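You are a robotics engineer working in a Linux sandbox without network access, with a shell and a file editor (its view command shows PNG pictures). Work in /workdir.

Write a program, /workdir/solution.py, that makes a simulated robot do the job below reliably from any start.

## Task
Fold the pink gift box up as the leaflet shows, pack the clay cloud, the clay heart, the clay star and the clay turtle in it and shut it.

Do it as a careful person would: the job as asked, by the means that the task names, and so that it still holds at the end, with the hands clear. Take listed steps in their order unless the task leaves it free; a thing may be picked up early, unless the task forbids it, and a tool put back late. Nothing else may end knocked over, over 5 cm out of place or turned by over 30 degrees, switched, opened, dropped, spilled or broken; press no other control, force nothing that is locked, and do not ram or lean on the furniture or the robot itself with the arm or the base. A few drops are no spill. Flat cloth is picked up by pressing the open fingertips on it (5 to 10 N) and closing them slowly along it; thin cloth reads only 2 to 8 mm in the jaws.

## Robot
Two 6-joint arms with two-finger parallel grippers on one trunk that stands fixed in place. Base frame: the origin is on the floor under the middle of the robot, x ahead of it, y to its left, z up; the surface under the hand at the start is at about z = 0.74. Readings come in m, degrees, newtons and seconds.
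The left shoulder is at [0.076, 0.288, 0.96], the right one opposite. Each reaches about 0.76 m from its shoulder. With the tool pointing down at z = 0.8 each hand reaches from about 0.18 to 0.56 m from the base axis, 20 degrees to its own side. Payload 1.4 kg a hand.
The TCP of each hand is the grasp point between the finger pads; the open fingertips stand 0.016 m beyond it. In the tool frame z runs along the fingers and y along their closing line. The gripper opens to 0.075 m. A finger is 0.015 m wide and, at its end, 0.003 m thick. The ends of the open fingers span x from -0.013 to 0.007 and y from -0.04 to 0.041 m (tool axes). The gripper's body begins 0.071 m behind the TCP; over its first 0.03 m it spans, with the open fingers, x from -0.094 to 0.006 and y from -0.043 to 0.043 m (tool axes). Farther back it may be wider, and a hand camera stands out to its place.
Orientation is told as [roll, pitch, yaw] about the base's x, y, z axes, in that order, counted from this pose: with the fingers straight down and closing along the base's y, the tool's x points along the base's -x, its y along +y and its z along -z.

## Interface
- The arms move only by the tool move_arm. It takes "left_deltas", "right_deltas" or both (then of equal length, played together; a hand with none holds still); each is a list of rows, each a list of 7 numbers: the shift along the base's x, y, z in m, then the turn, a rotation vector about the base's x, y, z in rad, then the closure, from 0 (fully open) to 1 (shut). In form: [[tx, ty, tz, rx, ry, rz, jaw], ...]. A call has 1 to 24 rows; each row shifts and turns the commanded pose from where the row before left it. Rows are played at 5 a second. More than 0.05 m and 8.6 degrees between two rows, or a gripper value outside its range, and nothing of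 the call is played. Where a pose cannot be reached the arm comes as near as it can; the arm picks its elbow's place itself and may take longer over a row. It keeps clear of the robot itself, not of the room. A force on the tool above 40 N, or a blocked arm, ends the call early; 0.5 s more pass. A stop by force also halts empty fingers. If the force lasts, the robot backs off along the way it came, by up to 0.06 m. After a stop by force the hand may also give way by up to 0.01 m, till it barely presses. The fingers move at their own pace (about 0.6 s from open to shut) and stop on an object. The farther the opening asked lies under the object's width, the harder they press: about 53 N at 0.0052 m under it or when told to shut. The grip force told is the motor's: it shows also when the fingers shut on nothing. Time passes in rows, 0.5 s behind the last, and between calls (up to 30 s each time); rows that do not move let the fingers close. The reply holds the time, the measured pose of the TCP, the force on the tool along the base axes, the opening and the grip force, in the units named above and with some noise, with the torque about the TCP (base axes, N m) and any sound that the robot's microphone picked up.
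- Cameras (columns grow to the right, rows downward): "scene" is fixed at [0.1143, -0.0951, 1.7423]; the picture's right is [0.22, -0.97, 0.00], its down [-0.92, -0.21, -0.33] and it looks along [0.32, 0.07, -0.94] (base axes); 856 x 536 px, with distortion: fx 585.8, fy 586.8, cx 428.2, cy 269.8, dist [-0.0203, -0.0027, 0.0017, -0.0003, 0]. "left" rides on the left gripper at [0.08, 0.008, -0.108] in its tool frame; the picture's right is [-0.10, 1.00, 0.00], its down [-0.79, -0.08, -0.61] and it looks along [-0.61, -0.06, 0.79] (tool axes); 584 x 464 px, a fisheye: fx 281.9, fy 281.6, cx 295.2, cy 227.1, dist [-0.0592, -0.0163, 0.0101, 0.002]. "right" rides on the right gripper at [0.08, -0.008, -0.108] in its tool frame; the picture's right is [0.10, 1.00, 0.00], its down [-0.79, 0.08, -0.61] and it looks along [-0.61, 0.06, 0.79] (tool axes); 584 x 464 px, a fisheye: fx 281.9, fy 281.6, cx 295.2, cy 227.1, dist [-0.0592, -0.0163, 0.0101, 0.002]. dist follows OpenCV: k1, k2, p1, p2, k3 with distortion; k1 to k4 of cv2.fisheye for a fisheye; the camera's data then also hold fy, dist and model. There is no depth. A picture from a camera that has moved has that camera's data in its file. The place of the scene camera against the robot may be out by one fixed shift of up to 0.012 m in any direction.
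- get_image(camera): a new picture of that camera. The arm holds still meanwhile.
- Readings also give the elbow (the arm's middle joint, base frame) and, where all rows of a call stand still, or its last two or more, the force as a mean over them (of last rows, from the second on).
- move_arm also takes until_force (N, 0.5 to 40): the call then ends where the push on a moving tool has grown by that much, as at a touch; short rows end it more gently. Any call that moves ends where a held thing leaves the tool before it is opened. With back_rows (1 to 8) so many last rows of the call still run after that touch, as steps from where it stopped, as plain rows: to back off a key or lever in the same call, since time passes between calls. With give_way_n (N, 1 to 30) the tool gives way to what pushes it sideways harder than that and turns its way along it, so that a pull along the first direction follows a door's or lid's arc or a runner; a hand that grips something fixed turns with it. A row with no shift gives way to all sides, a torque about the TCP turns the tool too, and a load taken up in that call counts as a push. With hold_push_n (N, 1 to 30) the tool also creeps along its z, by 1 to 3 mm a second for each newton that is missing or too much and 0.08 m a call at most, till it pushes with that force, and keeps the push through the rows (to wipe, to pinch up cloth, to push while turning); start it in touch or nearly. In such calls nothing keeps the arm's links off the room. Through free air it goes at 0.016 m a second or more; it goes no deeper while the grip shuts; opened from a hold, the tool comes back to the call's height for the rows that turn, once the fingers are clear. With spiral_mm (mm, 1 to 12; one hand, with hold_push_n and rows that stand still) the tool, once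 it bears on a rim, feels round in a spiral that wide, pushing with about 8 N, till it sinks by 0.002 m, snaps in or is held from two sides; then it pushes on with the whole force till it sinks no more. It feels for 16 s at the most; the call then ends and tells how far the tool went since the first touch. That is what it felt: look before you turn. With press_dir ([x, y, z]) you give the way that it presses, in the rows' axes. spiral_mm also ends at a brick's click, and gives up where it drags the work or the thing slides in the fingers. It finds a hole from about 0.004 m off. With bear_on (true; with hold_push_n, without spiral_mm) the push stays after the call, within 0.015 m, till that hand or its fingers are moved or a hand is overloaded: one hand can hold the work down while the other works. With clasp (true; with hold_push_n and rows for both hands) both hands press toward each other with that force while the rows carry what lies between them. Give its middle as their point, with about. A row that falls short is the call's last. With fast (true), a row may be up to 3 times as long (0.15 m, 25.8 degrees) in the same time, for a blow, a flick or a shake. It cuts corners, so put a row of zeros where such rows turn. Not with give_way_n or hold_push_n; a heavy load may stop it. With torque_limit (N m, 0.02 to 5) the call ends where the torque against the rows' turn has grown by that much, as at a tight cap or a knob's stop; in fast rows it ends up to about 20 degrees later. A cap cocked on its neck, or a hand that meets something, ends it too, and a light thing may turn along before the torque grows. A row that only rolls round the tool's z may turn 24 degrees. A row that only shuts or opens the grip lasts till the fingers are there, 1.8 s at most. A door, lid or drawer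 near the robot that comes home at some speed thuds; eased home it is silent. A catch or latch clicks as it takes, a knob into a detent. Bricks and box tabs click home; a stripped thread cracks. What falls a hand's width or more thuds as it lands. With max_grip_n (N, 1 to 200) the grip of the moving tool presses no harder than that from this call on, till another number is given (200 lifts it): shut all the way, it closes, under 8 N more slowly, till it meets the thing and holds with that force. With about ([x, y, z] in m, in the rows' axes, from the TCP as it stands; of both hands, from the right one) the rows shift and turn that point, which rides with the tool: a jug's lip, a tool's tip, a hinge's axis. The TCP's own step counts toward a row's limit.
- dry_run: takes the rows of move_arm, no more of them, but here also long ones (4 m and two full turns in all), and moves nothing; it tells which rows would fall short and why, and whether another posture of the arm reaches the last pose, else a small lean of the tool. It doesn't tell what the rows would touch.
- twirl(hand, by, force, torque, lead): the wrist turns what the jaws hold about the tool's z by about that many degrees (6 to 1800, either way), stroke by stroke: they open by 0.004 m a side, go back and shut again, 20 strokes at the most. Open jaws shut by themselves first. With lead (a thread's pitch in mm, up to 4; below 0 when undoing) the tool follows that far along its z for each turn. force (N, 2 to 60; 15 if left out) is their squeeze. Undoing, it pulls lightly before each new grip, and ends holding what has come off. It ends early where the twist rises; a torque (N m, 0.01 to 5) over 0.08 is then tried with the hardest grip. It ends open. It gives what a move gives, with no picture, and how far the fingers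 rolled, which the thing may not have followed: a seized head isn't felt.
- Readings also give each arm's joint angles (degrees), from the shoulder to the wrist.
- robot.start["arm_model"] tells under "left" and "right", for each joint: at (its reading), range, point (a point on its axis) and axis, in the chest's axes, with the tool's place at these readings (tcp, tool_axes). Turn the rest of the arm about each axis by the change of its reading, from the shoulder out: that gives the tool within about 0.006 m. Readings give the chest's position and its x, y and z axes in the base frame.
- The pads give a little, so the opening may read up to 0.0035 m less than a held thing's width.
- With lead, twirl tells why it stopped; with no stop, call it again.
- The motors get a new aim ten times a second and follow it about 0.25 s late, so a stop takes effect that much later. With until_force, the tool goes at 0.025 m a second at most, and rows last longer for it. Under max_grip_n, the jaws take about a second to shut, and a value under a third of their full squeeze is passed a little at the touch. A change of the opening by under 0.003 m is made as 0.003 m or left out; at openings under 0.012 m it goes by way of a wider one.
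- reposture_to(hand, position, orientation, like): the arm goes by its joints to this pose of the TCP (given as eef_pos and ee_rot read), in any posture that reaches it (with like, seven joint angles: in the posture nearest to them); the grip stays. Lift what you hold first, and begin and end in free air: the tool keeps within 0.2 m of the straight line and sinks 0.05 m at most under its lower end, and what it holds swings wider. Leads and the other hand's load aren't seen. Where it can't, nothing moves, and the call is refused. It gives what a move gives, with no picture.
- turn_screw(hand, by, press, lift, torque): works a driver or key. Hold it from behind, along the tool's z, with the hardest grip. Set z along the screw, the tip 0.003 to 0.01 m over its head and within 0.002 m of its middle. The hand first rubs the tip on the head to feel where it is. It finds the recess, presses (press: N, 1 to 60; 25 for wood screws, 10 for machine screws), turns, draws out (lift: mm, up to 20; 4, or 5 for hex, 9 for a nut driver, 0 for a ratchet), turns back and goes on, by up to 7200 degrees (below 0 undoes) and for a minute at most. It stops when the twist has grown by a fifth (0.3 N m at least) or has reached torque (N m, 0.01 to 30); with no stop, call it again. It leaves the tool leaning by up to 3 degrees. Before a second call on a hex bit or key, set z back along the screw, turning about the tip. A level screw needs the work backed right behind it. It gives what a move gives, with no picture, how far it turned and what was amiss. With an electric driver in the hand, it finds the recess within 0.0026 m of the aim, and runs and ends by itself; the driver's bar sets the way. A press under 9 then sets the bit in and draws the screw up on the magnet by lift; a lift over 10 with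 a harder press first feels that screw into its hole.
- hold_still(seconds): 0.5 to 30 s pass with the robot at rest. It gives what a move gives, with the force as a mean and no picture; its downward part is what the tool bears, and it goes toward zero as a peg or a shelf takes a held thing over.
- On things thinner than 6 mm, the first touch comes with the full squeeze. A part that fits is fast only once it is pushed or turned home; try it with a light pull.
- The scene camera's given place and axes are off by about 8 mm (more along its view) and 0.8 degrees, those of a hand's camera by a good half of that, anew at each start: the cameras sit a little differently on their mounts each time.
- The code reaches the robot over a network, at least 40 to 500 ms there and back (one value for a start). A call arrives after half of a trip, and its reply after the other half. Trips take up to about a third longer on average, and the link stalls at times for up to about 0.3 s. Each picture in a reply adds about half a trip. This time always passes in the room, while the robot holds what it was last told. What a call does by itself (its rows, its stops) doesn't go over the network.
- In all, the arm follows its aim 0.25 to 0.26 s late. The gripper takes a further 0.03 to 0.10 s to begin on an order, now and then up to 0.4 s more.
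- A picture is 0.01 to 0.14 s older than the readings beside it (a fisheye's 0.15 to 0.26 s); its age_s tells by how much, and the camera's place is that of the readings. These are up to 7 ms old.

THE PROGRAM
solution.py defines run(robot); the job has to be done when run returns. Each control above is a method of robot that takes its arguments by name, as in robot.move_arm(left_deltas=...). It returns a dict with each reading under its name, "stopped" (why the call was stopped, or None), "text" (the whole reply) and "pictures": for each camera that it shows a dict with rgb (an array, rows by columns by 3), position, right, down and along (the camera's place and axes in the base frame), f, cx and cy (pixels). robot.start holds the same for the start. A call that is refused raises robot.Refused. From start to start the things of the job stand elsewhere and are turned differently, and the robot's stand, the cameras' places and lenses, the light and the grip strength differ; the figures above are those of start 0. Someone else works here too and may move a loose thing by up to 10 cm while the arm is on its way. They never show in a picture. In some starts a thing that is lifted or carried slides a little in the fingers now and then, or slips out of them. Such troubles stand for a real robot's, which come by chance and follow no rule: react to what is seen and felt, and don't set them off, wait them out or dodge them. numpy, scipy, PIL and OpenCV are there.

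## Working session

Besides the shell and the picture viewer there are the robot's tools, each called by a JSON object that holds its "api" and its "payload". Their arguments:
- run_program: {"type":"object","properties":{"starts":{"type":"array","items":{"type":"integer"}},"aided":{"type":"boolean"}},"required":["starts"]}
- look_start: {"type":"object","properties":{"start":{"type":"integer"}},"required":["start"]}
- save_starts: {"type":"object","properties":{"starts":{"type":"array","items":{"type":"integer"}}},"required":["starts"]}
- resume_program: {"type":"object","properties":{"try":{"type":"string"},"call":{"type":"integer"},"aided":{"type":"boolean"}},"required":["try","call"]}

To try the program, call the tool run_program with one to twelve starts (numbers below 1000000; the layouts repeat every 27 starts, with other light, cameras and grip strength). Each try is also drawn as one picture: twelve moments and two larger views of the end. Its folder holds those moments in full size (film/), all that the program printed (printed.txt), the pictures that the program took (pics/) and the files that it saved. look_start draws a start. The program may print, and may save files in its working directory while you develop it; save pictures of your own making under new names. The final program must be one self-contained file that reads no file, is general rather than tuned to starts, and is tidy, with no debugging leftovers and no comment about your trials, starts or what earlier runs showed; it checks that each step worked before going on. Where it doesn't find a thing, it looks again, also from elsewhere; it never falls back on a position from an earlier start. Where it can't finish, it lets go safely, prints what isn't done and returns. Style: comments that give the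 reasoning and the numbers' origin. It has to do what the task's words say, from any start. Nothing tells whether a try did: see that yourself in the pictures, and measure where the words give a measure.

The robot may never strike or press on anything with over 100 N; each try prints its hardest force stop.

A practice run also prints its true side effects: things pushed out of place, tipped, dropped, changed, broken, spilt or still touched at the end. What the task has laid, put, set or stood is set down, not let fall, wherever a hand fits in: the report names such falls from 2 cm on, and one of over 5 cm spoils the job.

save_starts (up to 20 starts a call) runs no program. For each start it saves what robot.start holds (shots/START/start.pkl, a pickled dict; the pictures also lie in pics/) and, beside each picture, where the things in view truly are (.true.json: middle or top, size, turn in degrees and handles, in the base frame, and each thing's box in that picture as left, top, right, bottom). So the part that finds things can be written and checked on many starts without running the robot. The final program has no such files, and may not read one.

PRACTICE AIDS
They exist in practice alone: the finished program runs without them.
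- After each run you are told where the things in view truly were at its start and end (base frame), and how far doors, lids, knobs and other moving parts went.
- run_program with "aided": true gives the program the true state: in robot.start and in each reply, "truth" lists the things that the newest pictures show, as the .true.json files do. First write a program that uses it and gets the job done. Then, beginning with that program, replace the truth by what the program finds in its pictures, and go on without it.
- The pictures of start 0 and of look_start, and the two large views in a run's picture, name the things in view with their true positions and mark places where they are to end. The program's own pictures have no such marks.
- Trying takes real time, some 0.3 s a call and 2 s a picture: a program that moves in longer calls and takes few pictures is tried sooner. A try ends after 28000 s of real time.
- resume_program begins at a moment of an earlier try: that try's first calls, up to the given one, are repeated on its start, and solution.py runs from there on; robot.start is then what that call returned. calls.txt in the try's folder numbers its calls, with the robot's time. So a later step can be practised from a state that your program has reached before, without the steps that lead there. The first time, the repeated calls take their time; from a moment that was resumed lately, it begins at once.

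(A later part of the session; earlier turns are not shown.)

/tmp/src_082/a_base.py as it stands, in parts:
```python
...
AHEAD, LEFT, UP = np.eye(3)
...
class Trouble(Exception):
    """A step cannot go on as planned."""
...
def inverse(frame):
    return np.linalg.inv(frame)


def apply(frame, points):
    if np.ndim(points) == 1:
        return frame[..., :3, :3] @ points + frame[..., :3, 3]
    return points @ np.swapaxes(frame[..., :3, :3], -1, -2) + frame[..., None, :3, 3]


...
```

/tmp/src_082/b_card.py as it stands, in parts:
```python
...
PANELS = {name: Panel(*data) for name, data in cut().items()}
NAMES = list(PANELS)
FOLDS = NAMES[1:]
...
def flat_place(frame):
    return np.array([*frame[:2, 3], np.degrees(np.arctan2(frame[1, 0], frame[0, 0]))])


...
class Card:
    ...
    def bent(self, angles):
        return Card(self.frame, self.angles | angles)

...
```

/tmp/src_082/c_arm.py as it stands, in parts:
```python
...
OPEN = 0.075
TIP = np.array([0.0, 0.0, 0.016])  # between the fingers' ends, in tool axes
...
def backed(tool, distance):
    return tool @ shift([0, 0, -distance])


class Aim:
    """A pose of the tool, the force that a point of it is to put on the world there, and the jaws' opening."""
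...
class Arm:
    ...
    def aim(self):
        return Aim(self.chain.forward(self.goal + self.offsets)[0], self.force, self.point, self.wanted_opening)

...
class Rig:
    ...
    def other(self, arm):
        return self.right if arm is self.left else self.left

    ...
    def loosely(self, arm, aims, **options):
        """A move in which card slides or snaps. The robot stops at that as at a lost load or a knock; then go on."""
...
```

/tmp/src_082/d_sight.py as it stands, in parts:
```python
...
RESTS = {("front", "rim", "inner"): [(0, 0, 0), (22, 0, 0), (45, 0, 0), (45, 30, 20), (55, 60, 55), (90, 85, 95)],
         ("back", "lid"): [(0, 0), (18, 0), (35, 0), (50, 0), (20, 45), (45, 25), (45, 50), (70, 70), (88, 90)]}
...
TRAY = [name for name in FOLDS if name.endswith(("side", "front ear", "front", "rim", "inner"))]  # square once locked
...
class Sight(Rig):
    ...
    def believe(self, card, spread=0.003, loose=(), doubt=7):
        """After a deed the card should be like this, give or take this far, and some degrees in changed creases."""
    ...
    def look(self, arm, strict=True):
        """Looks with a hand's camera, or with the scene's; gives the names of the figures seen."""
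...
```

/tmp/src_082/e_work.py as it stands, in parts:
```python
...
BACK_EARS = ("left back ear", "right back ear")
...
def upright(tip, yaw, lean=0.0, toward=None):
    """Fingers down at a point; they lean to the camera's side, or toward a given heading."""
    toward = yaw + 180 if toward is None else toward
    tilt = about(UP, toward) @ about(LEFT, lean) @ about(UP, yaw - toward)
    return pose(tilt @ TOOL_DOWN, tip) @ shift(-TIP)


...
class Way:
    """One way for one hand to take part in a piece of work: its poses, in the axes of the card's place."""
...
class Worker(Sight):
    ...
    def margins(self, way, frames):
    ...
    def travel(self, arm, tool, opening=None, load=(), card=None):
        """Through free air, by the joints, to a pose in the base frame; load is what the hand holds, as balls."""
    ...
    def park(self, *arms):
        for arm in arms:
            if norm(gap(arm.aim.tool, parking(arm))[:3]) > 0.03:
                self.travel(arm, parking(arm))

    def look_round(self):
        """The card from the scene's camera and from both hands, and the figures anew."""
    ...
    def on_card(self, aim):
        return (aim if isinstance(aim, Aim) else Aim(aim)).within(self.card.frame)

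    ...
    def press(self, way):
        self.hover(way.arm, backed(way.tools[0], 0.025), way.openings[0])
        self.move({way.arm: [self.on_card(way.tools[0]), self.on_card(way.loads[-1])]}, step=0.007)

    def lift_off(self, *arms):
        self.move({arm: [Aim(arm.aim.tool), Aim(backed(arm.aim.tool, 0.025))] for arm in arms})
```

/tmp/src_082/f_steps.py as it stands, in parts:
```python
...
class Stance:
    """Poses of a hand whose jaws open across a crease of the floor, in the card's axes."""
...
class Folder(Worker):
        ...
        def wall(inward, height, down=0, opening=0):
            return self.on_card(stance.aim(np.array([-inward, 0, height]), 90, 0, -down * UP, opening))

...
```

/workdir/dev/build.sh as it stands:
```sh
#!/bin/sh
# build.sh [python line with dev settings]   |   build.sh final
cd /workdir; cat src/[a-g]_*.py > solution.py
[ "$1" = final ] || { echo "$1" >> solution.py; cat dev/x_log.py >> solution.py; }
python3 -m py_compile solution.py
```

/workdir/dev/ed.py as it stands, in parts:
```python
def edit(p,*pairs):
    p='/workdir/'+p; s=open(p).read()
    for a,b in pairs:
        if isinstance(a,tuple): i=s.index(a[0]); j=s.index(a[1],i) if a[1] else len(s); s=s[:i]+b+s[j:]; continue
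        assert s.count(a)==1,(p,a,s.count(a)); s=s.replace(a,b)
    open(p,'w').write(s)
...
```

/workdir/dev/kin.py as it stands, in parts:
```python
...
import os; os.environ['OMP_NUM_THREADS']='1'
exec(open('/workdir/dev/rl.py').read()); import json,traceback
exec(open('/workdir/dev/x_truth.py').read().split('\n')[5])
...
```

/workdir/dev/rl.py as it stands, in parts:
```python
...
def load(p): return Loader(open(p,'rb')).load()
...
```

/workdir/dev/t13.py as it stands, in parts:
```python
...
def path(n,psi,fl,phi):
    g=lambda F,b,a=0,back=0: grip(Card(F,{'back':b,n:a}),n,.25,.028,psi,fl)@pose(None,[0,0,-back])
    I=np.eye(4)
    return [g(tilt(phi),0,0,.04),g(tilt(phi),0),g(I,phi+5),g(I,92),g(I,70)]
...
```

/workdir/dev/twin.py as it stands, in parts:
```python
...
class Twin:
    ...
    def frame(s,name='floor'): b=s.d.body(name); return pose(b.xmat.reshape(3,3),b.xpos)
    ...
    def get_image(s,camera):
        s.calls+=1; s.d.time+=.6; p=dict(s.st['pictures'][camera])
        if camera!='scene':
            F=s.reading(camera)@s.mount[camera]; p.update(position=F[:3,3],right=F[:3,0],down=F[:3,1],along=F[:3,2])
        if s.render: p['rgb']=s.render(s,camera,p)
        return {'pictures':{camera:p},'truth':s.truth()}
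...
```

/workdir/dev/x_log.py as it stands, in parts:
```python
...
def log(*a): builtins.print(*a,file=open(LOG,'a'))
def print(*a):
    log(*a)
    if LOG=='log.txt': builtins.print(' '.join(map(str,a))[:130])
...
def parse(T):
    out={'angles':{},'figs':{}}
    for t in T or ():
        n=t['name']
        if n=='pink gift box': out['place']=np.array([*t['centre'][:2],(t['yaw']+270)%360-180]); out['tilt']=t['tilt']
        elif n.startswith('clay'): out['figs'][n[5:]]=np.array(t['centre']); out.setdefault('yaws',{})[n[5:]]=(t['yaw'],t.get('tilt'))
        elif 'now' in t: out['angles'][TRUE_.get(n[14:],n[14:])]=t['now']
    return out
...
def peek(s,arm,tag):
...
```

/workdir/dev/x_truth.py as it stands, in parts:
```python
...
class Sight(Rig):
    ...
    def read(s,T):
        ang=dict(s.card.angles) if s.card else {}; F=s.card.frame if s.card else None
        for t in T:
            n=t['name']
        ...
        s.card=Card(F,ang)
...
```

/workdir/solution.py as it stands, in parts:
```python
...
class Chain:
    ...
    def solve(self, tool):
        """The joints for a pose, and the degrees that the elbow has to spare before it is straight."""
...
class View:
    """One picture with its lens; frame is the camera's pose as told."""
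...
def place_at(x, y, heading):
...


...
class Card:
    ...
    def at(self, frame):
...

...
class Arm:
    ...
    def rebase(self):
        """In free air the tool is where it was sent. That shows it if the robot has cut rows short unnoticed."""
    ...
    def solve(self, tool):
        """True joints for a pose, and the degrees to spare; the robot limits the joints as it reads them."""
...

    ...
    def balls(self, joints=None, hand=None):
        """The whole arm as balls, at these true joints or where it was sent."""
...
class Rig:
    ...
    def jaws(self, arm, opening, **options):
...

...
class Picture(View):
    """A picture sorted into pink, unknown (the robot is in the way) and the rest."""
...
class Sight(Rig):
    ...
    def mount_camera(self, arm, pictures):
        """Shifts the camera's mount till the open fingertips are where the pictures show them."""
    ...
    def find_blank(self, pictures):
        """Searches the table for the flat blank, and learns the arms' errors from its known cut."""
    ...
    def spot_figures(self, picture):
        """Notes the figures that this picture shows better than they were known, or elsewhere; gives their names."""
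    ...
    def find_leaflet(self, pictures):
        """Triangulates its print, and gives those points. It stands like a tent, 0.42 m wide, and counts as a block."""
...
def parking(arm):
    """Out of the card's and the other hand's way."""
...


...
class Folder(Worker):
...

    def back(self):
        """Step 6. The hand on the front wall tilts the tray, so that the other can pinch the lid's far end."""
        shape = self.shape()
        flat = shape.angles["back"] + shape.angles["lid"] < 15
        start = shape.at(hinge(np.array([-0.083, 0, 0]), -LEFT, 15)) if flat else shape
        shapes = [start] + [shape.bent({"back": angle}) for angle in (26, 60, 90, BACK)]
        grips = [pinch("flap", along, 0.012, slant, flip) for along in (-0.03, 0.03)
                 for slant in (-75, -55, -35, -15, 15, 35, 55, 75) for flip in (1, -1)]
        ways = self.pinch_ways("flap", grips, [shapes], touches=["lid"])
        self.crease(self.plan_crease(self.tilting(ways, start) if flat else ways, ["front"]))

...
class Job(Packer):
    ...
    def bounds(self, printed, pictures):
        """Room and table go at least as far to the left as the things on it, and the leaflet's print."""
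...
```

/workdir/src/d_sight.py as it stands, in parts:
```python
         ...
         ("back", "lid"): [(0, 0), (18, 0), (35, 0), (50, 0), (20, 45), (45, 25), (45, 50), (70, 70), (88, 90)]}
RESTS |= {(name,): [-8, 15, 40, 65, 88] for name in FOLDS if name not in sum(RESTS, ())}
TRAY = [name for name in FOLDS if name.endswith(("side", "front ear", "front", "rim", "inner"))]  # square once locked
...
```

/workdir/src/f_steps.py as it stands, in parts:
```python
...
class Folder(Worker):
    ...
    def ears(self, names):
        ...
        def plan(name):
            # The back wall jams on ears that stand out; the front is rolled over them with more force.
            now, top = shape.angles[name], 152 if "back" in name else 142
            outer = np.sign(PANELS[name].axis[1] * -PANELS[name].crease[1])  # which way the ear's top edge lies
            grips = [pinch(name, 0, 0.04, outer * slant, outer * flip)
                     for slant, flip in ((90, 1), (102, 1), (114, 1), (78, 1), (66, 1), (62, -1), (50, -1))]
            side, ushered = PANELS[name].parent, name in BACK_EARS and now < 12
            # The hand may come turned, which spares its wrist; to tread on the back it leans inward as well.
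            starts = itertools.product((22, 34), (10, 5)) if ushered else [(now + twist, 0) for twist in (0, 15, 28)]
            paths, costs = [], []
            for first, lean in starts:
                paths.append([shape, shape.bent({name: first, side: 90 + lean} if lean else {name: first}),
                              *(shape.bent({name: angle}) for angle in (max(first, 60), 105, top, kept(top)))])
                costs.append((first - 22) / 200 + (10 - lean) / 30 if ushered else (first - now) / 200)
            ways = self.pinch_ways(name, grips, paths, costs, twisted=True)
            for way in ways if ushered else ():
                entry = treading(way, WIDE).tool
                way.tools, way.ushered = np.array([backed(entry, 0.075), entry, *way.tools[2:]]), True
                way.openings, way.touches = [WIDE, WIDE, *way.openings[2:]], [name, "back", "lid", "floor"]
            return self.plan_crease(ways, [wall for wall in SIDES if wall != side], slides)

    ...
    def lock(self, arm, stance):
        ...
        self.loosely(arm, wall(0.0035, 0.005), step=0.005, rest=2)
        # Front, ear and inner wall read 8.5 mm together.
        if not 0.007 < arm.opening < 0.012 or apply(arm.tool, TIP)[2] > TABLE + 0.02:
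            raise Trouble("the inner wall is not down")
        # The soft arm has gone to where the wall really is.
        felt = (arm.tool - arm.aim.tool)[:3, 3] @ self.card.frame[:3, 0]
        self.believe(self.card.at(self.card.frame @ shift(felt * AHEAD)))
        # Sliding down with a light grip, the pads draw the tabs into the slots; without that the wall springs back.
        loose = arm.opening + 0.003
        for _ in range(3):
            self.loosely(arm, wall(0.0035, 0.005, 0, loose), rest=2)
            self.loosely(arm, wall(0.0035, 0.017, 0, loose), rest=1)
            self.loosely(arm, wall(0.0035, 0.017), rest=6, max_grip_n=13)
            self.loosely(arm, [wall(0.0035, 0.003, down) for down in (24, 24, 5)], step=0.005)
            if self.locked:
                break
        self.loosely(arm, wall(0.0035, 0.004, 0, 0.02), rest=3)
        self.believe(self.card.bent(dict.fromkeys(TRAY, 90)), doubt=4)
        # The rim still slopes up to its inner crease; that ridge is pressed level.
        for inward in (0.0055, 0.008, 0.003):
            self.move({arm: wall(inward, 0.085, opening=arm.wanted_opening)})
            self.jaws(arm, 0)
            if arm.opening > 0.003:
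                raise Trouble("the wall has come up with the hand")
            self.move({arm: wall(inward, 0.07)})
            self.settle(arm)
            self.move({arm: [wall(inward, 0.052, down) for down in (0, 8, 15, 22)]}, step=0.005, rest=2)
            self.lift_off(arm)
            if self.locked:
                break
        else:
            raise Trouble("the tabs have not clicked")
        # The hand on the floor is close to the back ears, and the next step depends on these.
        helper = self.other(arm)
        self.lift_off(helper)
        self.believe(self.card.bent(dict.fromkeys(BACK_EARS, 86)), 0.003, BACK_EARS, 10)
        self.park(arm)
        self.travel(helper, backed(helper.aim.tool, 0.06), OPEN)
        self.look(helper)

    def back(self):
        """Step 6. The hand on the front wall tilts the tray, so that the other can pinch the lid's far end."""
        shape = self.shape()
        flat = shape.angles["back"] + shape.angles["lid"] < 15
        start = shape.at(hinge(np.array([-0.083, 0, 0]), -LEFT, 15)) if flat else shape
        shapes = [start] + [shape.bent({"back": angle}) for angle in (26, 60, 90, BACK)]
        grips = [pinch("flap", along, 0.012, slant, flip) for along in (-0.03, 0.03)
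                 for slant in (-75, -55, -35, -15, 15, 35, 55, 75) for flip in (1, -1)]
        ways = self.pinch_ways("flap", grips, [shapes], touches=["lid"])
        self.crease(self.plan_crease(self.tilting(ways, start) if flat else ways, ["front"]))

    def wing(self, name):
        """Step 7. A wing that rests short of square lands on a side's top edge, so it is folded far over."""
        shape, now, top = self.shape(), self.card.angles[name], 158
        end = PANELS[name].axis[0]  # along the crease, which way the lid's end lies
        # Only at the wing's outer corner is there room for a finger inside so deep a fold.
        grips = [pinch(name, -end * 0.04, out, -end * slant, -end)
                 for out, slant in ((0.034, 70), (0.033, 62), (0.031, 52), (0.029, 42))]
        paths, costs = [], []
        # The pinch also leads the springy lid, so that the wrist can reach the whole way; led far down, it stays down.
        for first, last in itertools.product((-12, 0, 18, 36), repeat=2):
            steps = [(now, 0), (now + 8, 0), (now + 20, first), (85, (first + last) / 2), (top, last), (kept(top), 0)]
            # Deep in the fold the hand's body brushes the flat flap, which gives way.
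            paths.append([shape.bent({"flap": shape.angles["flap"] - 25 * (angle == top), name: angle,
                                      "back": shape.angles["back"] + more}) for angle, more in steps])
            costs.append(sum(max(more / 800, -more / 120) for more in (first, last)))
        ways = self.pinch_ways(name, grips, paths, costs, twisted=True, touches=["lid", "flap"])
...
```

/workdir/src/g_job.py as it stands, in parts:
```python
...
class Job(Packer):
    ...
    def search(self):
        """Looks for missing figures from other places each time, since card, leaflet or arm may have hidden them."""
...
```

```bash
cd /workdir; sed -n '70,87p;128,222p;241,348p;415,437p;501,516p' src/e_work.py; sed -n 175,200p dev/x_log.py
```

```text
class Way:
    """One way for one hand to take part in a piece of work: its poses, in the axes of the card's place."""

    def __init__(self, arm, tools, shapes, opening=0.003, touches=(), cost=0.0, **details):
        self.arm, self.shapes, self.touches, self.cost = arm, shapes, touches, cost
        self.tools = np.broadcast_to(tools, (len(shapes), 4, 4))
        self.openings = np.broadcast_to(opening, len(shapes))
        self.wall = self.grip = None
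        self.loads = []  # aims with the forces that the hand will use, where these are large
        self.give = 0.11  # an arm that yields much farther to a load counts as blocked
        self.__dict__.update(details)


Plan = collections.namedtuple("Plan", "score way helper frame node slides")


class Worker(Sight):
    """Margins are shares of what is ample: 1 is all that one could wish, 0 is touch or the end of reach."""
            margin = np.minimum(margin, (cdist(local[:, :2], rims[:, :2]).min(1) - radius) / berth)
        return np.minimum(margin, 1)

    def own_margin(self, way):
        """Of the hand toward the card. Fingertips have to come near it, so they count as thinner."""
        margin = 1.0
        for tool, shape, opening in zip(way.tools, way.shapes, way.openings):
            hand = hand_balls(opening)
            hand[:, 3] -= np.interp(hand[:, 2], [-0.045, -0.015], [0, 0.009])
            margin = min(margin, shape.clearance(moved(hand, tool), way.touches) / 0.012)
        return margin

    def margins(self, way, frames):
        tips = apply(way.tools, TIP)
        # Fingertips that bear on flat card need the table under it.
        margin = np.minimum(self.own_margin(way), self.from_edge(apply(frames, tips[tips[:, 2] < 0.012])) / 0.02)
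        for tool in np.unique(way.tools, axis=0):
            good = margin > 0
            if good.any():
                margin[good] = np.minimum(margin[good], self.margin(way.arm, frames[good] @ tool))
        for load in way.loads:
            good = margin > 0
            if good.any() and load.force.any():
                # Under a load the pose asked for lies beyond the true one, and the robot keeps that one off its stand.
                aim = load.within(frames[good])
                asked = way.arm.chain.forward(way.arm.bearing(aim) + way.arm.offsets)[0]
                margin[good] = np.min([margin[good], (way.give - norm((asked - aim.tool)[:, :3, 3])) / 0.03,
                                       (from_stand(apply(asked, BULK[:, :3])) - BULK[:, 3]).min(-1) / 0.025], 0)
        return margin

    def joint_margin(self, ways, shapes, frame):
        """Of whole arms toward each other, the card and the figures."""
        margin, figures = 1, self.figure_balls(*self.packed())
        for way in ways:
            # In a wide turn the wrist may pass through poses that it cannot take.
            halves = [between(a, b, share) for a, b in zip(way.tools, way.tools[1:]) for share in (0.25, 0.5, 0.75)]
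            margin = min(margin, (way.arm.spare(frame @ np.array(halves or way.tools)).min() + 1) / 8)
        for number, shape in enumerate(shapes):
            # A way with one pose keeps it; one with fewer poses than there are shapes has left by then.
            arms = [way.arm.balls(way.arm.solve(frame @ way.tools[number % len(way.tools)])[0],
                                  hand_balls(way.openings[number % len(way.tools)]))
                    for way in ways if not 1 < len(way.tools) <= number]
            for balls in arms:
                # Fingers are meant to come near the card; their roots may lie against it.
                stout = moved(balls[balls[:, 3] > 0.0095], inverse(frame))
                stout[:, 3] -= 0.009 * (stout[:, 3] < 0.013)
                margin = min(margin, shape.clearance(stout) / 0.012, apart(balls, figures) / 0.01,
                             (self.from_room(balls[:, :3]) - balls[:, 3]).min() / 0.02)
            if len(arms) == 2:
                margin = min(margin, (apart(*arms) - 0.01) / 0.04)
        if len(ways) == 2 and margin > 0:
            # In a wide turn a hand may sweep through the other one, unless that has let go of its wall and is parked.
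            for number in range(1, len(ways[1].tools if ways[1].wall and len(ways[1].tools) > 1 else shapes)):
                pairs = [way.tools[[min(n, len(way.tools) - 1) for n in (number - 1, number)]] for way in ways]
                count = 1 + int(np.degrees(norm(gap(*pairs[0])[3:])) / 22)
                for share in np.arange(1, count) / count:
                    arms = [way.arm.balls(way.arm.solve(frame @ between(*pair, share))[0], hand_balls(way.openings[-1]))
                            for way, pair in zip(ways, pairs)]
                    margin = min(margin, (apart(*arms) - 0.01) / 0.04)
        if len(ways) == 2 and all(way.loads for way in ways) and margin > 0:
            # The robot keeps the poses that are asked for apart, and under a load these lie far beyond the true ones.
            for aims in itertools.product(ways[0].loads, ways[1].loads[:1]):
                arms = [way.arm.balls(way.arm.bearing(aim.within(frame)) + way.arm.offsets, hand_balls(way.openings[0]))
                        for way, aim in zip(ways, aims)]
                margin = min(margin, apart(*arms) / 0.08)
        return margin

    def robot_allows(self, ways, frame):
        """The robot keeps its arms farther apart than their shapes need, and goes by the poses asked for; ask it."""
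        aims = [way.loads or [Aim(tool) for tool in way.tools] for way in ways]
        count = len(aims[0]) if ways[1].loads or len(aims[1]) == 1 else min(map(len, aims))
        rows = {}
        for way, some in zip(ways, aims):
            arm = way.arm
            path = [Aim(way.tools[0])] + (some[:count] if len(some) >= count else some[:1] * count)
            tools = [arm.command] + [arm.chain.forward(arm.bearing(aim.within(frame)))[0] for aim in path]
            rows[arm.name + "_deltas"] = [[*map(float, gap(a, b)), 0.5] for a, b in zip(tools, tools[1:])]
        try:
            text = self.robot.dry_run(**rows)["text"]
        except self.robot.Refused:
            return True
        return "other arm" not in text or "(row 1:" in text

    def holds(self, way):
        return self.holder and self.holder.arm is way.arm and np.array_equal(self.holder.grip, way.grip)

    def taking_margin(self, way, frame):
        """Of a hand that comes to a new grip on a wall, while the other is parked."""
        if not way.wall or self.holds(way):
            return 1
        other, shapes = self.other(way.arm), way.shapes[:1] * 2
        taking = Way(way.arm, [way.tools[0], backed(way.tools[0], HOVER)], shapes, 0.036, way.touches)
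        parked = Way(other, inverse(frame) @ parking(other), shapes, OPEN)
        return min(self.margins(taking, frame[None])[0], self.joint_margin([taking, parked], shapes, frame))

    def choose(self, ways, helps=(), slides=(), heading=np.inf, berth=0.02):
        """The best of these ways, the best help by the other hand, and the best place that the card can be slid to."""
        places, here = places_around(self.card.frame)
        steps = np.min([flood(np.zeros(places.shape[:3], bool), here)] + [slide[1] for slide in slides], 0)
        nodes = np.argwhere((steps < np.inf) & (np.abs(places[..., 2]) <= heading))
        if not len(nodes):
            raise Trouble("no room to turn the card")
        frames = place_at(*places[tuple(nodes.T)].T)
        room = self.card_margin(ways[0].shapes + ways[-1].shapes, frames, berth) if slides else np.ones(1)
        nodes, frames, room = nodes[room > 0], frames[room > 0], room[room > 0]
        # Sliding the card far costs time and is a risk; so is a new grip.
        away = norm(nodes - here)
        toll = (0.018 * away + 0.04 * (away > 0) + 0.15 * (steps[tuple(nodes.T)] >= REGRIP)
                + self.fickle * self.chance.random(len(nodes)))

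        def rated(candidates):
            found = [(way, np.minimum(room, self.margins(way, frames))) for way in candidates]
            return [(way, margin, way.cost + self.fickle * self.chance.random())
                    for way, margin in found if margin.max(initial=0) > 0]

        options = []
        helpers = rated(helps) if helps else [(None, room, 0)]
        for (way, first, cost), (helper, second, more) in itertools.product(rated(ways), helpers):
            if helper is None or helper.arm is not way.arm:
                margin = np.minimum(first, second)
                best = np.argmax(np.where(margin > 0, margin - toll, -9))
                if margin[best] > 0:
                    options.append((margin[best], toll[best] + cost + more, way, helper, best))
        checked = []
        for margin, cost, way, helper, best in sorted(options, key=lambda option: option[1] - option[0])[:1200]:
            if sum(plan.score >= margin - cost for plan in checked) >= 12:
                break
            margin = min(margin, self.joint_margin([way, helper] if helper else [way], way.shapes, frames[best]))
            if margin > 0:
                margin = min(margin, 3 * self.taking_margin(helper or way, frames[best]))
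            if margin > 0:
                checked.append(Plan(margin - cost, way, helper, frames[best], tuple(nodes[best]), slides))
        for plan in sorted(checked, key=lambda plan: -plan.score)[:40]:
            if plan.helper is None or self.robot_allows([plan.way, plan.helper], plan.frame):
                return plan
        raise Trouble("no way to reach it")

    @staticmethod
    def best_of(planner, choices):
        plans = []
        for choice in choices:
            with contextlib.suppress(Trouble):
                plans.append(planner(choice))
        if not plans:
            raise Trouble("no way to reach it")
        return max(plans, key=lambda plan: plan.score)

    def shape(self):
        """The card as it is, in the axes of its place."""
        return Card(np.eye(4), self.card.angles)

    def wall_grips(self, walls, shapes=None):
        """Ways to hold the card by a standing wall; the present one is the cheapest."""
        shapes = shapes or [self.shape()]
        grips = []
        for arm, wall, along, slant, flip in itertools.product(
                self.arms, walls, (-0.025, 0.025), (-42, -28, -12, 12, 28, 42), (1, -1)):
            if flip * slant > -20:
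                grips.append((arm, wall, pinch(wall, along, 0.026, slant, flip), 0.15))
        if self.holder and self.holder.wall in walls:
            grips.append((self.holder.arm, self.holder.wall, self.holder.grip, 0))
        return [Way(arm, [shape.frames[wall] @ grip for shape in shapes], shapes, 0.009 if wall == "front" else 0.003,
                    [wall] + ["rim", "inner", "left front ear", "right front ear"] * (wall == "front"),
                    cost, wall=wall, grip=grip) for arm, wall, grip, cost in grips]

    def any_slides(self):
        """For the flat blank and after a failure, a last entry without a grip adds places that take several slides."""
        grips = self.wall_grips(["front"] * self.locked + [name for name in SIDES if self.card.angles[name] > 45])
        slides = self.slides(grips)
        if not grips or slides and self.fickle:
            _, here, roomy = self.roomy_places()
            slides.append((None, REGRIP + flood(roomy, here), roomy))
        return slides

    def travel(self, arm, tool, opening=None, load=(), card=None):
        """Through free air, by the joints, to a pose in the base frame; load is what the hand holds, as balls."""
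        end, spare = arm.solve(tool)
        if spare < 0:
            raise Trouble(f"the {arm.name} hand cannot reach that far")
        opening = arm.wanted_opening if opening is None else opening
        hand = np.vstack([hand_balls(opening), *load])
        other, figures, card = self.other(arm).balls(), self.figure_balls(), card or self.card

        def clearance(joints):
            balls = arm.balls(joints, hand)
            places, radii = balls[:, :3], balls[:, 3]
            stand = np.where(places[:, 2] - radii < 1.0, from_stand(places), 1)  # the upper arm rises from it
            fixed = np.min([places[:, 2] - TABLE, stand, self.from_room(places) - 0.005], 0) - radii
            return min(fixed.min(), apart(balls, figures),
                       apart(balls, other) - 0.03, card.clearance(balls) if card else 1)

        if clearance(end) < -0.025:
            raise Trouble(f"there is no room for the {arm.name} hand")
        path, arm.trim = [arm.goal + arm.offsets], np.zeros(6)
        for joints in route(arm, end, clearance)[1:]:
            count = 1 + int(np.abs((joints - path[-1]) / [0.08, 0.08, 0.09, 0.11, 0.11, 0.13]).max())
            path += list(np.linspace(path[-1], joints, count + 1)[1:])
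        # Jaws that opened within the box would bend its ears out.
        free = next((n for n, joints in enumerate(path) if opening <= arm.wanted_opening or clearance(joints) > 0.012),
                    len(path) - 1)
        self.move({arm: [Aim(tool, opening=opening if n >= free else None)
                         for n, tool in enumerate(arm.chain.forward(np.array(path[1:] + path[-1:]))[0])]}, step=0.045)
        arm.rebase()
    def take(self, way):
        if not self.holds(way):
            self.let_go()
            self.park(self.other(way.arm))
            self.hover(way.arm, backed(self.shape().frames[way.wall] @ way.grip, HOVER), 0.036)
            self.move({way.arm: Aim(self.card.frames[way.wall] @ way.grip)})
            self.settle(way.arm, 0.003)
            self.clamp(way.arm)
            self.holder = way

    def bring(self, plan):
        """Slides the card to the plan's place, if it is not there; then the helper takes its wall."""
        places, here = places_around(self.card.frame)
        if plan.node != here:
            goal, slides = plan.node, [slide for slide in plan.slides if slide[0]]
            if not slides:
                self.shove([place_at(*places[node]) for node in flooded_path(plan.slides[0][1], here, goal)])
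                raise Again
            if all(steps[goal] == np.inf for _, steps, _ in slides):
                # No one grip takes the card all the way, so it goes as far as one does.
                onward = flood(plan.slides[-1][2], goal)
                left = np.min([np.where(steps < np.inf, onward - 3 * reach, np.inf) for _, steps, reach in slides], 0)
                goal = np.unravel_index(left.argmin(), left.shape)
    def presses(self, spots, shapes, newtons, height=0.005):
        """Ways to hold the card down with shut fingertips."""
        flat = [name for name in NAMES if all(abs(shape.frames[name][2, 2]) > 0.99 for shape in shapes)]
        leans = [(0, 0)] + list(itertools.product((12, 24), range(0, 360, 45)))
        tools = [(upright([*spot, height], yaw, lean, toward), lean)
                 for spot, yaw, (lean, toward) in itertools.product(spots, range(0, 360, 45), leans)]
        return [Way(arm, tool, shapes, 0, flat, lean / 300, loads=[Aim(tool, -newtons * UP)])
                for arm in self.arms for tool, lean in tools]

    def press(self, way):
        self.hover(way.arm, backed(way.tools[0], 0.025), way.openings[0])
        self.move({way.arm: [self.on_card(way.tools[0]), self.on_card(way.loads[-1])]}, step=0.007)

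    def lift_off(self, *arms):
        self.move({arm: [Aim(arm.aim.tool), Aim(backed(arm.aim.tool, 0.025))] for arm in arms})
    if getattr(s,'mid',None): m=s.mid; return 'rolling the front over',lambda: s.lock(*m),['front','rim','inner']
    return _next2(s)
Job.next_step=next2
_run=run
class SystemExit_(Exception): pass
def run(robot):
    try: _run(robot)
    except SystemExit_: pass
    except Exception: print(traceback.format_exc()[-1200:])
    dump(JOB)
if globals().get('NOPACK'):
    _next3=Job.next_step
    def next3(s):
        if s.card and s.locked and s.card.angles['flap']>60: s.taken=set(FIGURES)
        return _next3(s)
    Job.next_step=next3
```

```bash
cd /workdir; sed -n 56,68p src/e_work.py; cat dev/ed.py; python3 - <<'E'
import sys; sys.path.insert(0,'/workdir/dev')
from ed import *
edit(D,('''RESTS |= {(name,): [-8, 15, 40, 65, 88] for name in FOLDS if name not in sum(RESTS, ())}''',
'''RESTS |= {(name,): [-40] * name.endswith("ear") + [-8, 15, 40, 65, 88] for name in FOLDS if name not in sum(RESTS, ())}'''))
edit(F,('''            side, ushered = PANELS[name].parent, name in BACK_EARS and now < 12
''','''            # The ushering finger would pass beyond the end of an ear that stands far out.
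            side, ushered = PANELS[name].parent, name in BACK_EARS and -22 < now < 12
'''))
E
grep -n "get_image" runs/082_start224/calls.txt | sed -n 56,75p | tr '\n' ';'; grep -h -B1 -A12 "state.*be=-2[67]" runs/07[06]_*/log.txt runs/069_*/log.txt | grep "state\|Trouble" | cut -c1-140 | head -20; grep -c MID runs/076_*/log.txt | tr '\n' ' '; sed -n '/^def play/,/def loosely/p' src/c_arm.py | head -5; sed -n '/    def move/,/def loosely/p' src/c_arm.py
```

```text
def upright(tip, yaw, lean=0.0, toward=None):
    """Fingers down at a point; they lean to the camera's side, or toward a given heading."""
    toward = yaw + 180 if toward is None else toward
    tilt = about(UP, toward) @ about(LEFT, lean) @ about(UP, yaw - toward)
    return pose(tilt @ TOOL_DOWN, tip) @ shift(-TIP)


def parking(arm):
    """Out of the card's and the other hand's way."""
    return upright([0.25, 0.32 * arm.side, 0.95], 10 * arm.side, 5)

def edit(p,*pairs):
    p='/workdir/'+p; s=open(p).read()
    for a,b in pairs:
        if isinstance(a,tuple): i=s.index(a[0]); j=s.index(a[1],i) if a[1] else len(s); s=s[:i]+b+s[j:]; continue
        assert s.count(a)==1,(p,a,s.count(a)); s=s.replace(a,b)
    open(p,'w').write(s)
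A,B,C,D,E,F,G=['src/%s.py'%n for n in ('a_base','b_card','c_arm','d_sight','e_work','f_steps','g_job')]
483:483 981.5 s get_image;487:487 988.7 s get_image;492:492 1015.1 s get_image;502:502 1032.9 s get_image;506:506 1040.1 s get_image;568:568 1130.2 s get_image;571:571 1135.7 s get_image;575:575 1143.2 s get_image;580:580 1168.2 s get_image;593:593 1189.6 s get_image;597:597 1196.3 s get_image;623:623 1234.1 s get_image;626:626 1239.3 s get_image;630:630 1247.0 s get_image;635:635 1272.9 s get_image;646:646 1292.2 s get_image;650:650 1298.4 s get_image;705:705 1385.0 s get_image;708:708 1390.6 s get_image;712:712 1397.5 s get_image;  state [  0.385  -0.035 -34.166] back=3 ls=90 lfe=-31 lbe=-26 rs=85 rfe=-3 rbe=-4
  state [  0.385  -0.037 -34.864] back=4 ls=90 lfe=-31 lbe=-27 rs=79 rbe=92
  state [  0.446  -0.09  -54.45 ] back=3 ls=91 lfe=-31 lbe=-27 rs=77 rfe=83 rbe=91
  state [  0.448  -0.097 155.569] back=4 ls=90 lfe=84 lbe=-27 rs=77 rfe=83 rbe=90
Trouble in folding 1 ears: stopped in row 16 (right hand): the held thing left the tool; the commanded pose is now the measured one
  state [  0.422  -0.133 113.449] back=6 ls=90 lfe=82 lbe=-14 rs=76 rfe=83 rbe=89
  state [  0.354  -0.096 -45.509] ls=90 lfe=-25 lbe=-27 rs=86 rfe=-12 rbe=88
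  state [   0.396   -0.095 -134.86 ] ls=91 lfe=-26 lbe=-27 rs=86 rfe=83 rbe=87
  state [  0.456  -0.079 153.819] ls=90 lfe=84 lbe=-27 rs=86 rfe=84 rbe=87
  state [ 0.337 -0.037 65.453] ls=91 lfe=84 lbe=90 rs=87 rfe=84 rbe=87
runs/076_start112/log.txt:1 runs/076_start129/log.txt:1 runs/076_start135/log.txt:1 runs/076_start138/log.txt:1 runs/076_start139/log.txt:1 runs/076_start140/log.txt:1 runs/076_start143/log.txt:1 runs/076_start150/log.txt:3 runs/076_start154/log.txt:1 runs/076_start156/log.txt:1 runs/076_start166/log.txt:1 runs/076_start183/log.txt:1     def move(self, paths, step=0.012, rest=0, **options):
        """Takes each arm through its aims, in step with the other; step is the way per row in m."""
        paths = {arm: aims if isinstance(aims, list) else [aims] for arm, aims in paths.items()}
        for arm, aims in paths.items():
            if arm.spare(np.array([aim.tool for aim in aims])).min() < -3:
                raise Trouble(f"the {arm.name} hand cannot reach that far")
        rows = {arm: [] for arm in paths}
        for number in range(max(map(len, paths.values()))):
            legs = {arm: (arm.aim, aims[min(number, len(aims) - 1)]) for arm, aims in paths.items()}
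            count = 1 + int(max(max(norm(gap(a.tool, b.tool) * [1, 1, 1, 0.15, 0.15, 0.15]) / step,
                                    norm(b.force - a.force) / 8) for a, b in legs.values()))
            for share in np.arange(1, count + 1) / count:
                self.add_rows(rows, {arm: arm.command_for(a.toward(b, share)) for arm, (a, b) in legs.items()})
        for _ in range(rest):
            self.add_rows(rows, {arm: arm.command for arm in paths})
        self.play(rows, options)

    @staticmethod
    def add_rows(rows, commands):
        """Rows are kept as pairs of the pose that they start from and their seven numbers."""
        deltas = {arm: gap(arm.command, command) for arm, command in commands.items()}
        # A row may be 0.05 m and 0.15 rad long.
        count = 1 + int(max(max(norm(d[:3]) / 0.049, norm(d[3:]) / 0.148) for d in deltas.values()))
        for arm, delta in deltas.items():
            row = [*map(float, delta / count), float(np.clip(1 - arm.wanted_opening / OPEN, 0, 1))]
            rows[arm] += [(between(arm.command, commands[arm], n / count), row) for n in range(count)]
            arm.command = commands[arm]

    def play(self, rows, options):
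        total = len(next(iter(rows.values())))
        size = -(-total // -(-total // 24))
        for first in range(0, total, size):
            deltas = {arm.name + "_deltas": [row for _, row in rows[arm][first:first + size]] for arm in rows}
            try:
                reply = self.robot.move_arm(**deltas, **options)
                why, played = reply["stopped"] or self.shortfall(reply, rows), first + size
            except self.robot.Refused as refusal:
                reply, why, played = self.robot.hold_still(seconds=0.5), str(refusal), first
            self.note(reply)
            if why:
                for arm in self.arms:
                    if reply["stopped"]:
                        arm.restart(arm.reading)
                    elif arm in rows:
                        arm.restart(rows[arm][played][0] if played < total else arm.command)
                raise Trouble(why)

    @staticmethod
    def shortfall(reply, arms):
        """Tells of rows that fell short by much. The soft arm bears a small shortfall, which is made up in free air."""
        for arm in arms:
            for key, text in reply.items():
                if key.startswith(arm.name + " hand out of reach"):
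                    arm.doubts = [1, 1 / 2, 1 / 3]
                    if max(map(float, re.findall(r"short by ([\d.]+) m", text)), default=1) > 0.015:
                        return key
        return None

    def note(self, reply):
        self.heard += reply.get("heard") or ""
        for arm in self.arms:
            arm.note(reply)

    def wait(self, seconds):
        self.note(self.robot.hold_still(seconds=seconds))

    def settle(self, arm, within=0.0015):
        """In free air: brings the fingertips nearer to their aim than friction left them."""
        for _ in range(3):
            if norm(apply(arm.tool, TIP) - apply(arm.aim.tool, TIP)) < within:
                return
            miss = np.clip(arm.goal - arm.joints, -0.02, 0.02)
            way = np.where(np.abs(miss) > np.radians(0.15), np.sign(miss), arm.way)
            # A joint that turns back gets only part of what friction may take, so that it does not overshoot.
            arm.way, arm.trim = way, np.clip(arm.trim + miss - 0.5 * LAG * (way - arm.way), -0.03, 0.03)
            self.move({arm: arm.aim}, rest=1)

    def jaws(self, arm, opening, **options):
        arm.wanted_opening = opening
        self.move({arm: arm.aim}, rest=3, **options)

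    def loosely(self, arm, aims, **options):
```

```bash
cd /workdir; python3 - <<'E'
import sys; sys.path.insert(0,'/workdir/dev')
from ed import *
edit(F,('-22 < now < 12','-30 < now < 12'),
('''        loose = arm.opening + 0.003
        for _ in range(3):
''','''        loose, helper, clinched = arm.opening + 0.003, self.other(arm), False
        for number in range(5):
            if number == 2:
                clinched = self.clinch(arm)
'''),
('''        self.loosely(arm, wall(0.0035, 0.004, 0, 0.02), rest=3)
        self.believe(self.card.bent(dict.fromkeys(TRAY, 90)), doubt=4)
''','''        if clinched:
            self.lift_off(helper)
            self.park(helper)
        self.loosely(arm, wall(0.0035, 0.004, 0, 0.02), rest=3)
        self.believe(self.card.bent(dict.fromkeys(TRAY, 90)), doubt=4)
'''),
('''        # The hand on the floor is close to the back ears, and the next step depends on these.
        helper = self.other(arm)
        self.lift_off(helper)
        self.believe(self.card.bent(dict.fromkeys(BACK_EARS, 86)), 0.003, BACK_EARS, 10)
        self.park(arm)
        self.travel(helper, backed(helper.aim.tool, 0.06), OPEN)
        self.look(helper)
''','''        self.believe(self.card.bent(dict.fromkeys(BACK_EARS, 86)), 0.003, BACK_EARS, 10)
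        if clinched:
            return self.look_round()
        # The hand on the floor is close to the back ears, and the next step depends on these.
        self.lift_off(helper)
        self.park(arm)
        self.travel(helper, backed(helper.aim.tool, 0.06), OPEN)
        self.look(helper)

    def clinch(self, arm):
        """Where the inner crease has taken most of the fold, the tabs hang too high for the pads to draw them in.

        So while this hand keeps the wall squeezed, the other leaves the floor and bears on the ridge, if it can.
        """
        helper, shape = self.other(arm), self.shape().bent(dict.fromkeys(TRAY, 90))
        ways = []
        for along, yaw, lean, toward in itertools.product(
                (-0.06, -0.045, 0.045, 0.06), (-25, 0, 25, 155, 180, 205), (0, 12, 24, 34), (65, 90, 115)):
            # The fingertips' long edge lies across the ridge, and the hand leans away from the other one.
            tool = upright([-0.0755, along, 0.057], yaw, lean, toward * np.sign(along))
            ways.append(Way(helper, tool, [shape], 0, TRAY, lean / 300, loads=[Aim(tool, -26 * UP)]))
        keeping = Way(arm, inverse(self.card.frame) @ arm.aim.tool, [shape], 0.009, NAMES)
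        try:
            way = self.choose(ways, [keeping]).way
        except Trouble:
            return False
        self.lift_off(helper)
        self.believe(self.card.bent(shape.angles | {"rim": 65, "inner": 115}), doubt=4)
        self.press(way)
        return True
'''))
E
cat > /tmp/cl.py <<'E'
exec(open('/workdir/dev/rl.py').read()); import re,os
class R:
    class Refused(Exception): pass
    def dry_run(s,**k): return {'text':''}
for f in sorted(glob.glob('/workdir/runs/07[06]_start*/log.txt')):
    m=re.search(r'MID (\d+)',open(f).read())
    if not m: continue
    try: S=load(os.path.dirname(f)+'/job%s.pkl'%m[1])
    except Exception as e: print(f,e); continue
    if not hasattr(S,'table'): S.table=None; continue
    S.robot=R(); arm,stance=S.mid
    arm.aim=S.on_card(stance.aim(np.array([-.0035,0,.003]),90,0,-5*UP,0))
    ch=S.choose
    def choose(*a,**k):
        try: p=ch(*a,**k)
        except Trouble as e: print('   NONE'); raise
        print('   %.2f'%p.score,apply(p.way.tools[0],TIP),p.way.tools[0][:3,2],p.way.tools[0][:3,0]); raise Trouble('x')
    S.choose=choose; t=time.time(); print(f[14:26],arm.name,stance.facing,stance.lean,stance.along,flat_place(S.card.frame),end=''); S.clinch(arm)
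E
time python3 /tmp/cl.py
```

```text
Traceback (most recent call last):
  File "/tmp/cl.py", line 12, in <module>
    arm.aim=S.on_card(stance.aim(np.array([-.0035,0,.003]),90,0,-5*UP,0))
    ^^^^^^^
AttributeError: property 'aim' of 'Arm' object has no setter

real	0m1.336s
user	0m1.007s
sys	0m0.120s
```

```bash
cd /workdir; grep -n -A8 "def aim" src/c_arm.py; sed -i 's/    arm.aim=S.on_card(\(.*\))$/    arm.command_for(S.on_card(\1))/' /tmp/cl.py; time python3 /tmp/cl.py
```

```text
107:    def aim(self):
108-        return Aim(self.chain.forward(self.goal + self.offsets)[0], self.force, self.point, self.wanted_opening)
109-
110-    def solve(self, tool):
111-        """True joints for a pose, and the degrees to spare; the robot limits the joints as it reads them."""
112-        joints, spare = self.chain.solve(tool)
113-        read = joints - self.offsets
114-        room = np.minimum(np.minimum(joints, read) - self.chain.low, self.chain.high - np.maximum(joints, read))
115-        return joints, np.minimum(spare, np.degrees(room.min(-1)))
076_start112 left -1 26 0.02 [  0.39  -0.07 -87.55]   0.04 [-0.08  0.06  0.06] [-0.09 -0.19 -0.98] [-0.9  -0.41  0.16]
076_start129 right 1 26 -0.02 [  0.43  -0.06 109.42]   NONE
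076_start135 right 1 0 0.02 [ 0.4  -0.06 81.49]   NONE
076_start138 right 1 0 0.02 [ 0.43  0.05 67.83]   NONE
076_start139 left -1 0 -0.02 [  0.48  -0.12 -29.66]   NONE
076_start140 left -1 0 -0.02 [  0.46  -0.05 -53.81]   NONE
076_start143 left -1 0 0 [  0.43  -0.11 -78.59]   NONE
076_start150 left 1 26 -0.02 [  0.5   -0.12 -27.55]   0.48 [-0.08 -0.06  0.06] [-0.17  0.37 -0.91] [-0.88  0.36  0.31]
076_start154 left -1 0 -0.02 [  0.42  -0.06 -60.42]   NONE
076_start156 right 1 0 0.02 [ 0.4  -0.05 99.42]   NONE
076_start166 left -1 0 0 [  0.5   -0.11 -28.  ]   NONE
076_start183 right 1 26 -0.02 [  0.42  -0.02 116.46]   NONE
real	0m5.283s
user	0m5.401s
sys	0m0.068s
```

```bash
cd /workdir; cat > /tmp/cl2.py <<'E'
exec(open('/workdir/dev/rl.py').read()); import re,os
class R:
    class Refused(Exception): pass
    def dry_run(s,**k): return {'text':''}
for f in sorted(glob.glob('/workdir/runs/076_start*/log.txt')):
    m=re.search(r'MID (\d+)',open(f).read())
    S=load(os.path.dirname(f)+'/job%s.pkl'%m[1]); S.robot=R(); arm,stance=S.mid; S.fickle=0
    helper, shape = S.other(arm), S.shape().bent(dict.fromkeys(TRAY, 90))
    ways=[]
    for along, yaw, lean, toward in itertools.product((-0.06, 0.06), (-30, 0, 30, 150, 180, 210), (0, 14, 26, 38), (45, 90, 135)):
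        tool = upright([-0.0755, along, 0.057], yaw, lean, toward * np.sign(along))
        ways.append(Way(helper, tool, [shape], 0, TRAY, lean / 300, loads=[Aim(tool, -26 * UP)],tag=(along,yaw,lean,toward)))
    keeps=[]
    for lean,along in itertools.product((-24,-12,0,14,26,36),(-.045,-.02,0,.02,.045)):
        st=Stance('front',stance.facing,lean,along)
        keeps.append(Way(arm,st.aim(np.array([-.0035,0,.004]),90).tool,[shape],0.009,NAMES,abs(along-stance.along)+abs(lean-stance.lean)/400,stance=st))
    fr=S.card.frame[None]; t=time.time()
    print(f[14:26],arm.name,stance.facing,stance.lean,stance.along,flat_place(S.card.frame),sum(S.margins(w,fr)[0]>0 for w in ways),sum(S.margins(w,fr)[0]>0 for w in keeps),end=' ')
    try: p=S.choose(ways,keeps); print('%.2f'%p.score,p.way.tag,p.helper.stance.lean,p.helper.stance.along,'%.1fs'%(time.time()-t))
    except Trouble: print('NONE')
E
time python3 /tmp/cl2.py
```

```text
076_start112 left -1 26 0.02 [  0.39  -0.07 -87.55] 40 24 0.07 (0.06, 30, 0, 45) 26 0.045 1.8s
076_start129 right 1 26 -0.02 [  0.43  -0.06 109.42] 0 24 NONE
076_start135 right 1 0 0.02 [ 0.4  -0.06 81.49] 6 29 NONE
076_start138 right 1 0 0.02 [ 0.43  0.05 67.83] 28 28 0.03 (0.06, 210, 38, 135) 0 0.045 1.5s
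076_start139 left -1 0 -0.02 [  0.48  -0.12 -29.66] 58 16 0.20 (-0.06, -30, 38, 45) 0 -0.045 2.2s
076_start140 left -1 0 -0.02 [  0.46  -0.05 -53.81] 26 29 0.08 (-0.06, 150, 26, 135) -12 -0.045 1.5s
076_start143 left -1 0 0 [  0.43  -0.11 -78.59] 44 20 0.19 (0.06, 210, 14, 45) 36 0.045 1.4s
076_start150 left 1 26 -0.02 [  0.5   -0.12 -27.55] 51 13 0.77 (-0.06, 0, 14, 90) 26 -0.045 0.8s
076_start154 left -1 0 -0.02 [  0.42  -0.06 -60.42] 31 30 0.15 (-0.06, 150, 26, 135) -12 -0.045 1.5s
076_start156 right 1 0 0.02 [ 0.4  -0.05 99.42] 0 27 NONE
076_start166 left -1 0 0 [  0.5   -0.11 -28.  ] 39 14 0.16 (-0.06, 0, 38, 45) -12 0 1.4s
076_start183 right 1 26 -0.02 [  0.42  -0.02 116.46] 0 21 NONE
real	0m13.996s
user	0m14.093s
sys	0m0.052s
```

```bash
cd /workdir; python3 - <<'E'
import sys; sys.path.insert(0,'/workdir/dev')
from ed import *
edit(F,(('    def clinch(self, arm):','    def back(self):'),'''    def clinch(self, arm, stance):
        """Where the inner crease has taken most of the fold, the tabs hang too high for the pads to draw them in.

        So one hand keeps the wall squeezed near one end, while the other leaves the floor and bears on the ridge.
        Gives the first one's new stance, if there is room for both.
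        """
        helper, shapes = self.other(arm), [self.shape().bent(dict.fromkeys(TRAY, 90))]
        ways, keeps = [], []
        for end, yaw, lean, toward in itertools.product((1, -1), (-30, 0, 30, 150, 180, 210), (0, 14, 26, 38),
                                                        (45, 90, 135)):
            # The fingertips' long edge lies across the ridge, and the hand leans away from the other one.
            tool = upright([-0.0755, 0.06 * end, 0.057], yaw, lean, toward * end)
            ways.append(Way(helper, tool, shapes, 0, TRAY, lean / 300, loads=[Aim(tool, -26 * UP)]))
        for lean, along in itertools.product((-12, 0, 14, 26), (-0.045, -0.02, 0, 0.02, 0.045)):
            new = Stance("front", stance.facing, lean, along)
            keeps.append(Way(arm, new.aim(0.004 * UP, 90).tool, shapes, 0.009, NAMES, abs(along), stance=new))
        try:
            plan = self.choose(ways, keeps)
        except Trouble:
            return None
        self.jaws(arm, arm.opening + 0.003)
        self.loosely(arm, [self.on_card(some.aim(np.array([-0.0035, 0, 0.008]), 90))
                           for some in (stance, plan.helper.stance)], step=0.006)
        self.jaws(arm, 0, max_grip_n=13)
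        self.lift_off(helper)
        self.believe(self.card.bent(shapes[0].angles | {"rim": 65, "inner": 115}), doubt=4)
        self.press(plan.way)
        return plan.helper.stance

'''),
('''        loose, helper, clinched = arm.opening + 0.003, self.other(arm), False
''','''        loose, helper, clinched = arm.opening + 0.003, self.other(arm), None
'''),
('''                clinched = self.clinch(arm)
''','''                clinched = self.clinch(arm, stance)
                stance = clinched or stance
'''))
E
cat > dev/x_front.py <<'E'
import json,glob,copy
def survey(S):
    r='/workdir/runs/082_start224'; keep={a.name:dict(a.__dict__) for a in S.arms}
    def P(f):
        p=json.load(open(f'{r}/pics/{f}.json')); p['rgb']=cv2.imread(f'{r}/pics/{f}.png')[...,::-1].copy()
        a={'left':S.left,'right':S.right}.get(f.split('_')[1])
        for b in S.arms: b.joints=b.solve(parking(b))[0]-b.offsets; b.opening=OPEN
        if a: a.joints=a.chain.solve(View(p).frame@inverse(keep[a.name]['mount']))[0]
        return Picture(p,a,np.vstack([b.balls() for b in S.arms if b is not a]))
    ps=[P(f) for f in sorted(os.path.basename(f)[:-4] for f in glob.glob(r+'/pics/*.png'))[3:16]]
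    for a in S.arms: S.mount_camera(a,[p for p in ps if p.arm is a])
    S.find_blank(ps[:2]+ps[7:]+ps[2:7])
    for p in ps: S.spot_figures(p)
    S.bounds(S.find_leaflet(ps),ps)
    for a in S.arms: a.joints,a.opening=keep[a.name]['joints'],keep[a.name]['opening']; a.rebase()
    S.robot.get_image(camera='scene'); T=parse(S.robot.truth); log(T)
    for k,v in T['figs'].items(): S.figures[k].place=v
    S.believe(S.card.bent({'left side':85,'right side':85,'left front ear':84,'right front ear':84,'left back ear':88,'right back ear':88,'front':50,'rim':30,'inner':70}|T['angles']).at(place_at(*T['place'])),0.005)
    S.look_round()
Job.survey=survey
_clinch=Folder.clinch
def clinch(s,arm,stance):
    if not globals().get('NOVAR'):
      def wall(inward,height,down=0,opening=0): return s.on_card(stance.aim(np.array([-inward,0,height]),90,0,-down*UP,opening))
      for grip,down,h,step in VARS:
        s.loosely(arm,wall(.0035,.005,0,.0117),rest=2); s.loosely(arm,wall(.0035,h,0,.0117),rest=1); s.loosely(arm,wall(.0035,h),rest=6,max_grip_n=grip)
        s.loosely(arm,[wall(.0035,.003,d) for d in (down,down,5)],step=step); peek(s,arm,'VAR %s'%((grip,down,h,step),))
        if s.locked: return None
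    out=_clinch(s,arm,stance); peek(s,arm,'clinched %s'%(out and (out.lean,out.along),)); return out
Folder.clinch=clinch
E
dev/build.sh "PEEK=False; STEERPEEK=True; VARS=[(13,24,.036,.0015),(22,33,.03,.002)]; STOP=lambda s,r,n: s.locked or s.failures['rolling the front over']>=3"; cat dev/x_front.py >> solution.py; python3 -m py_compile solution.py
```

```text
(no output)
```

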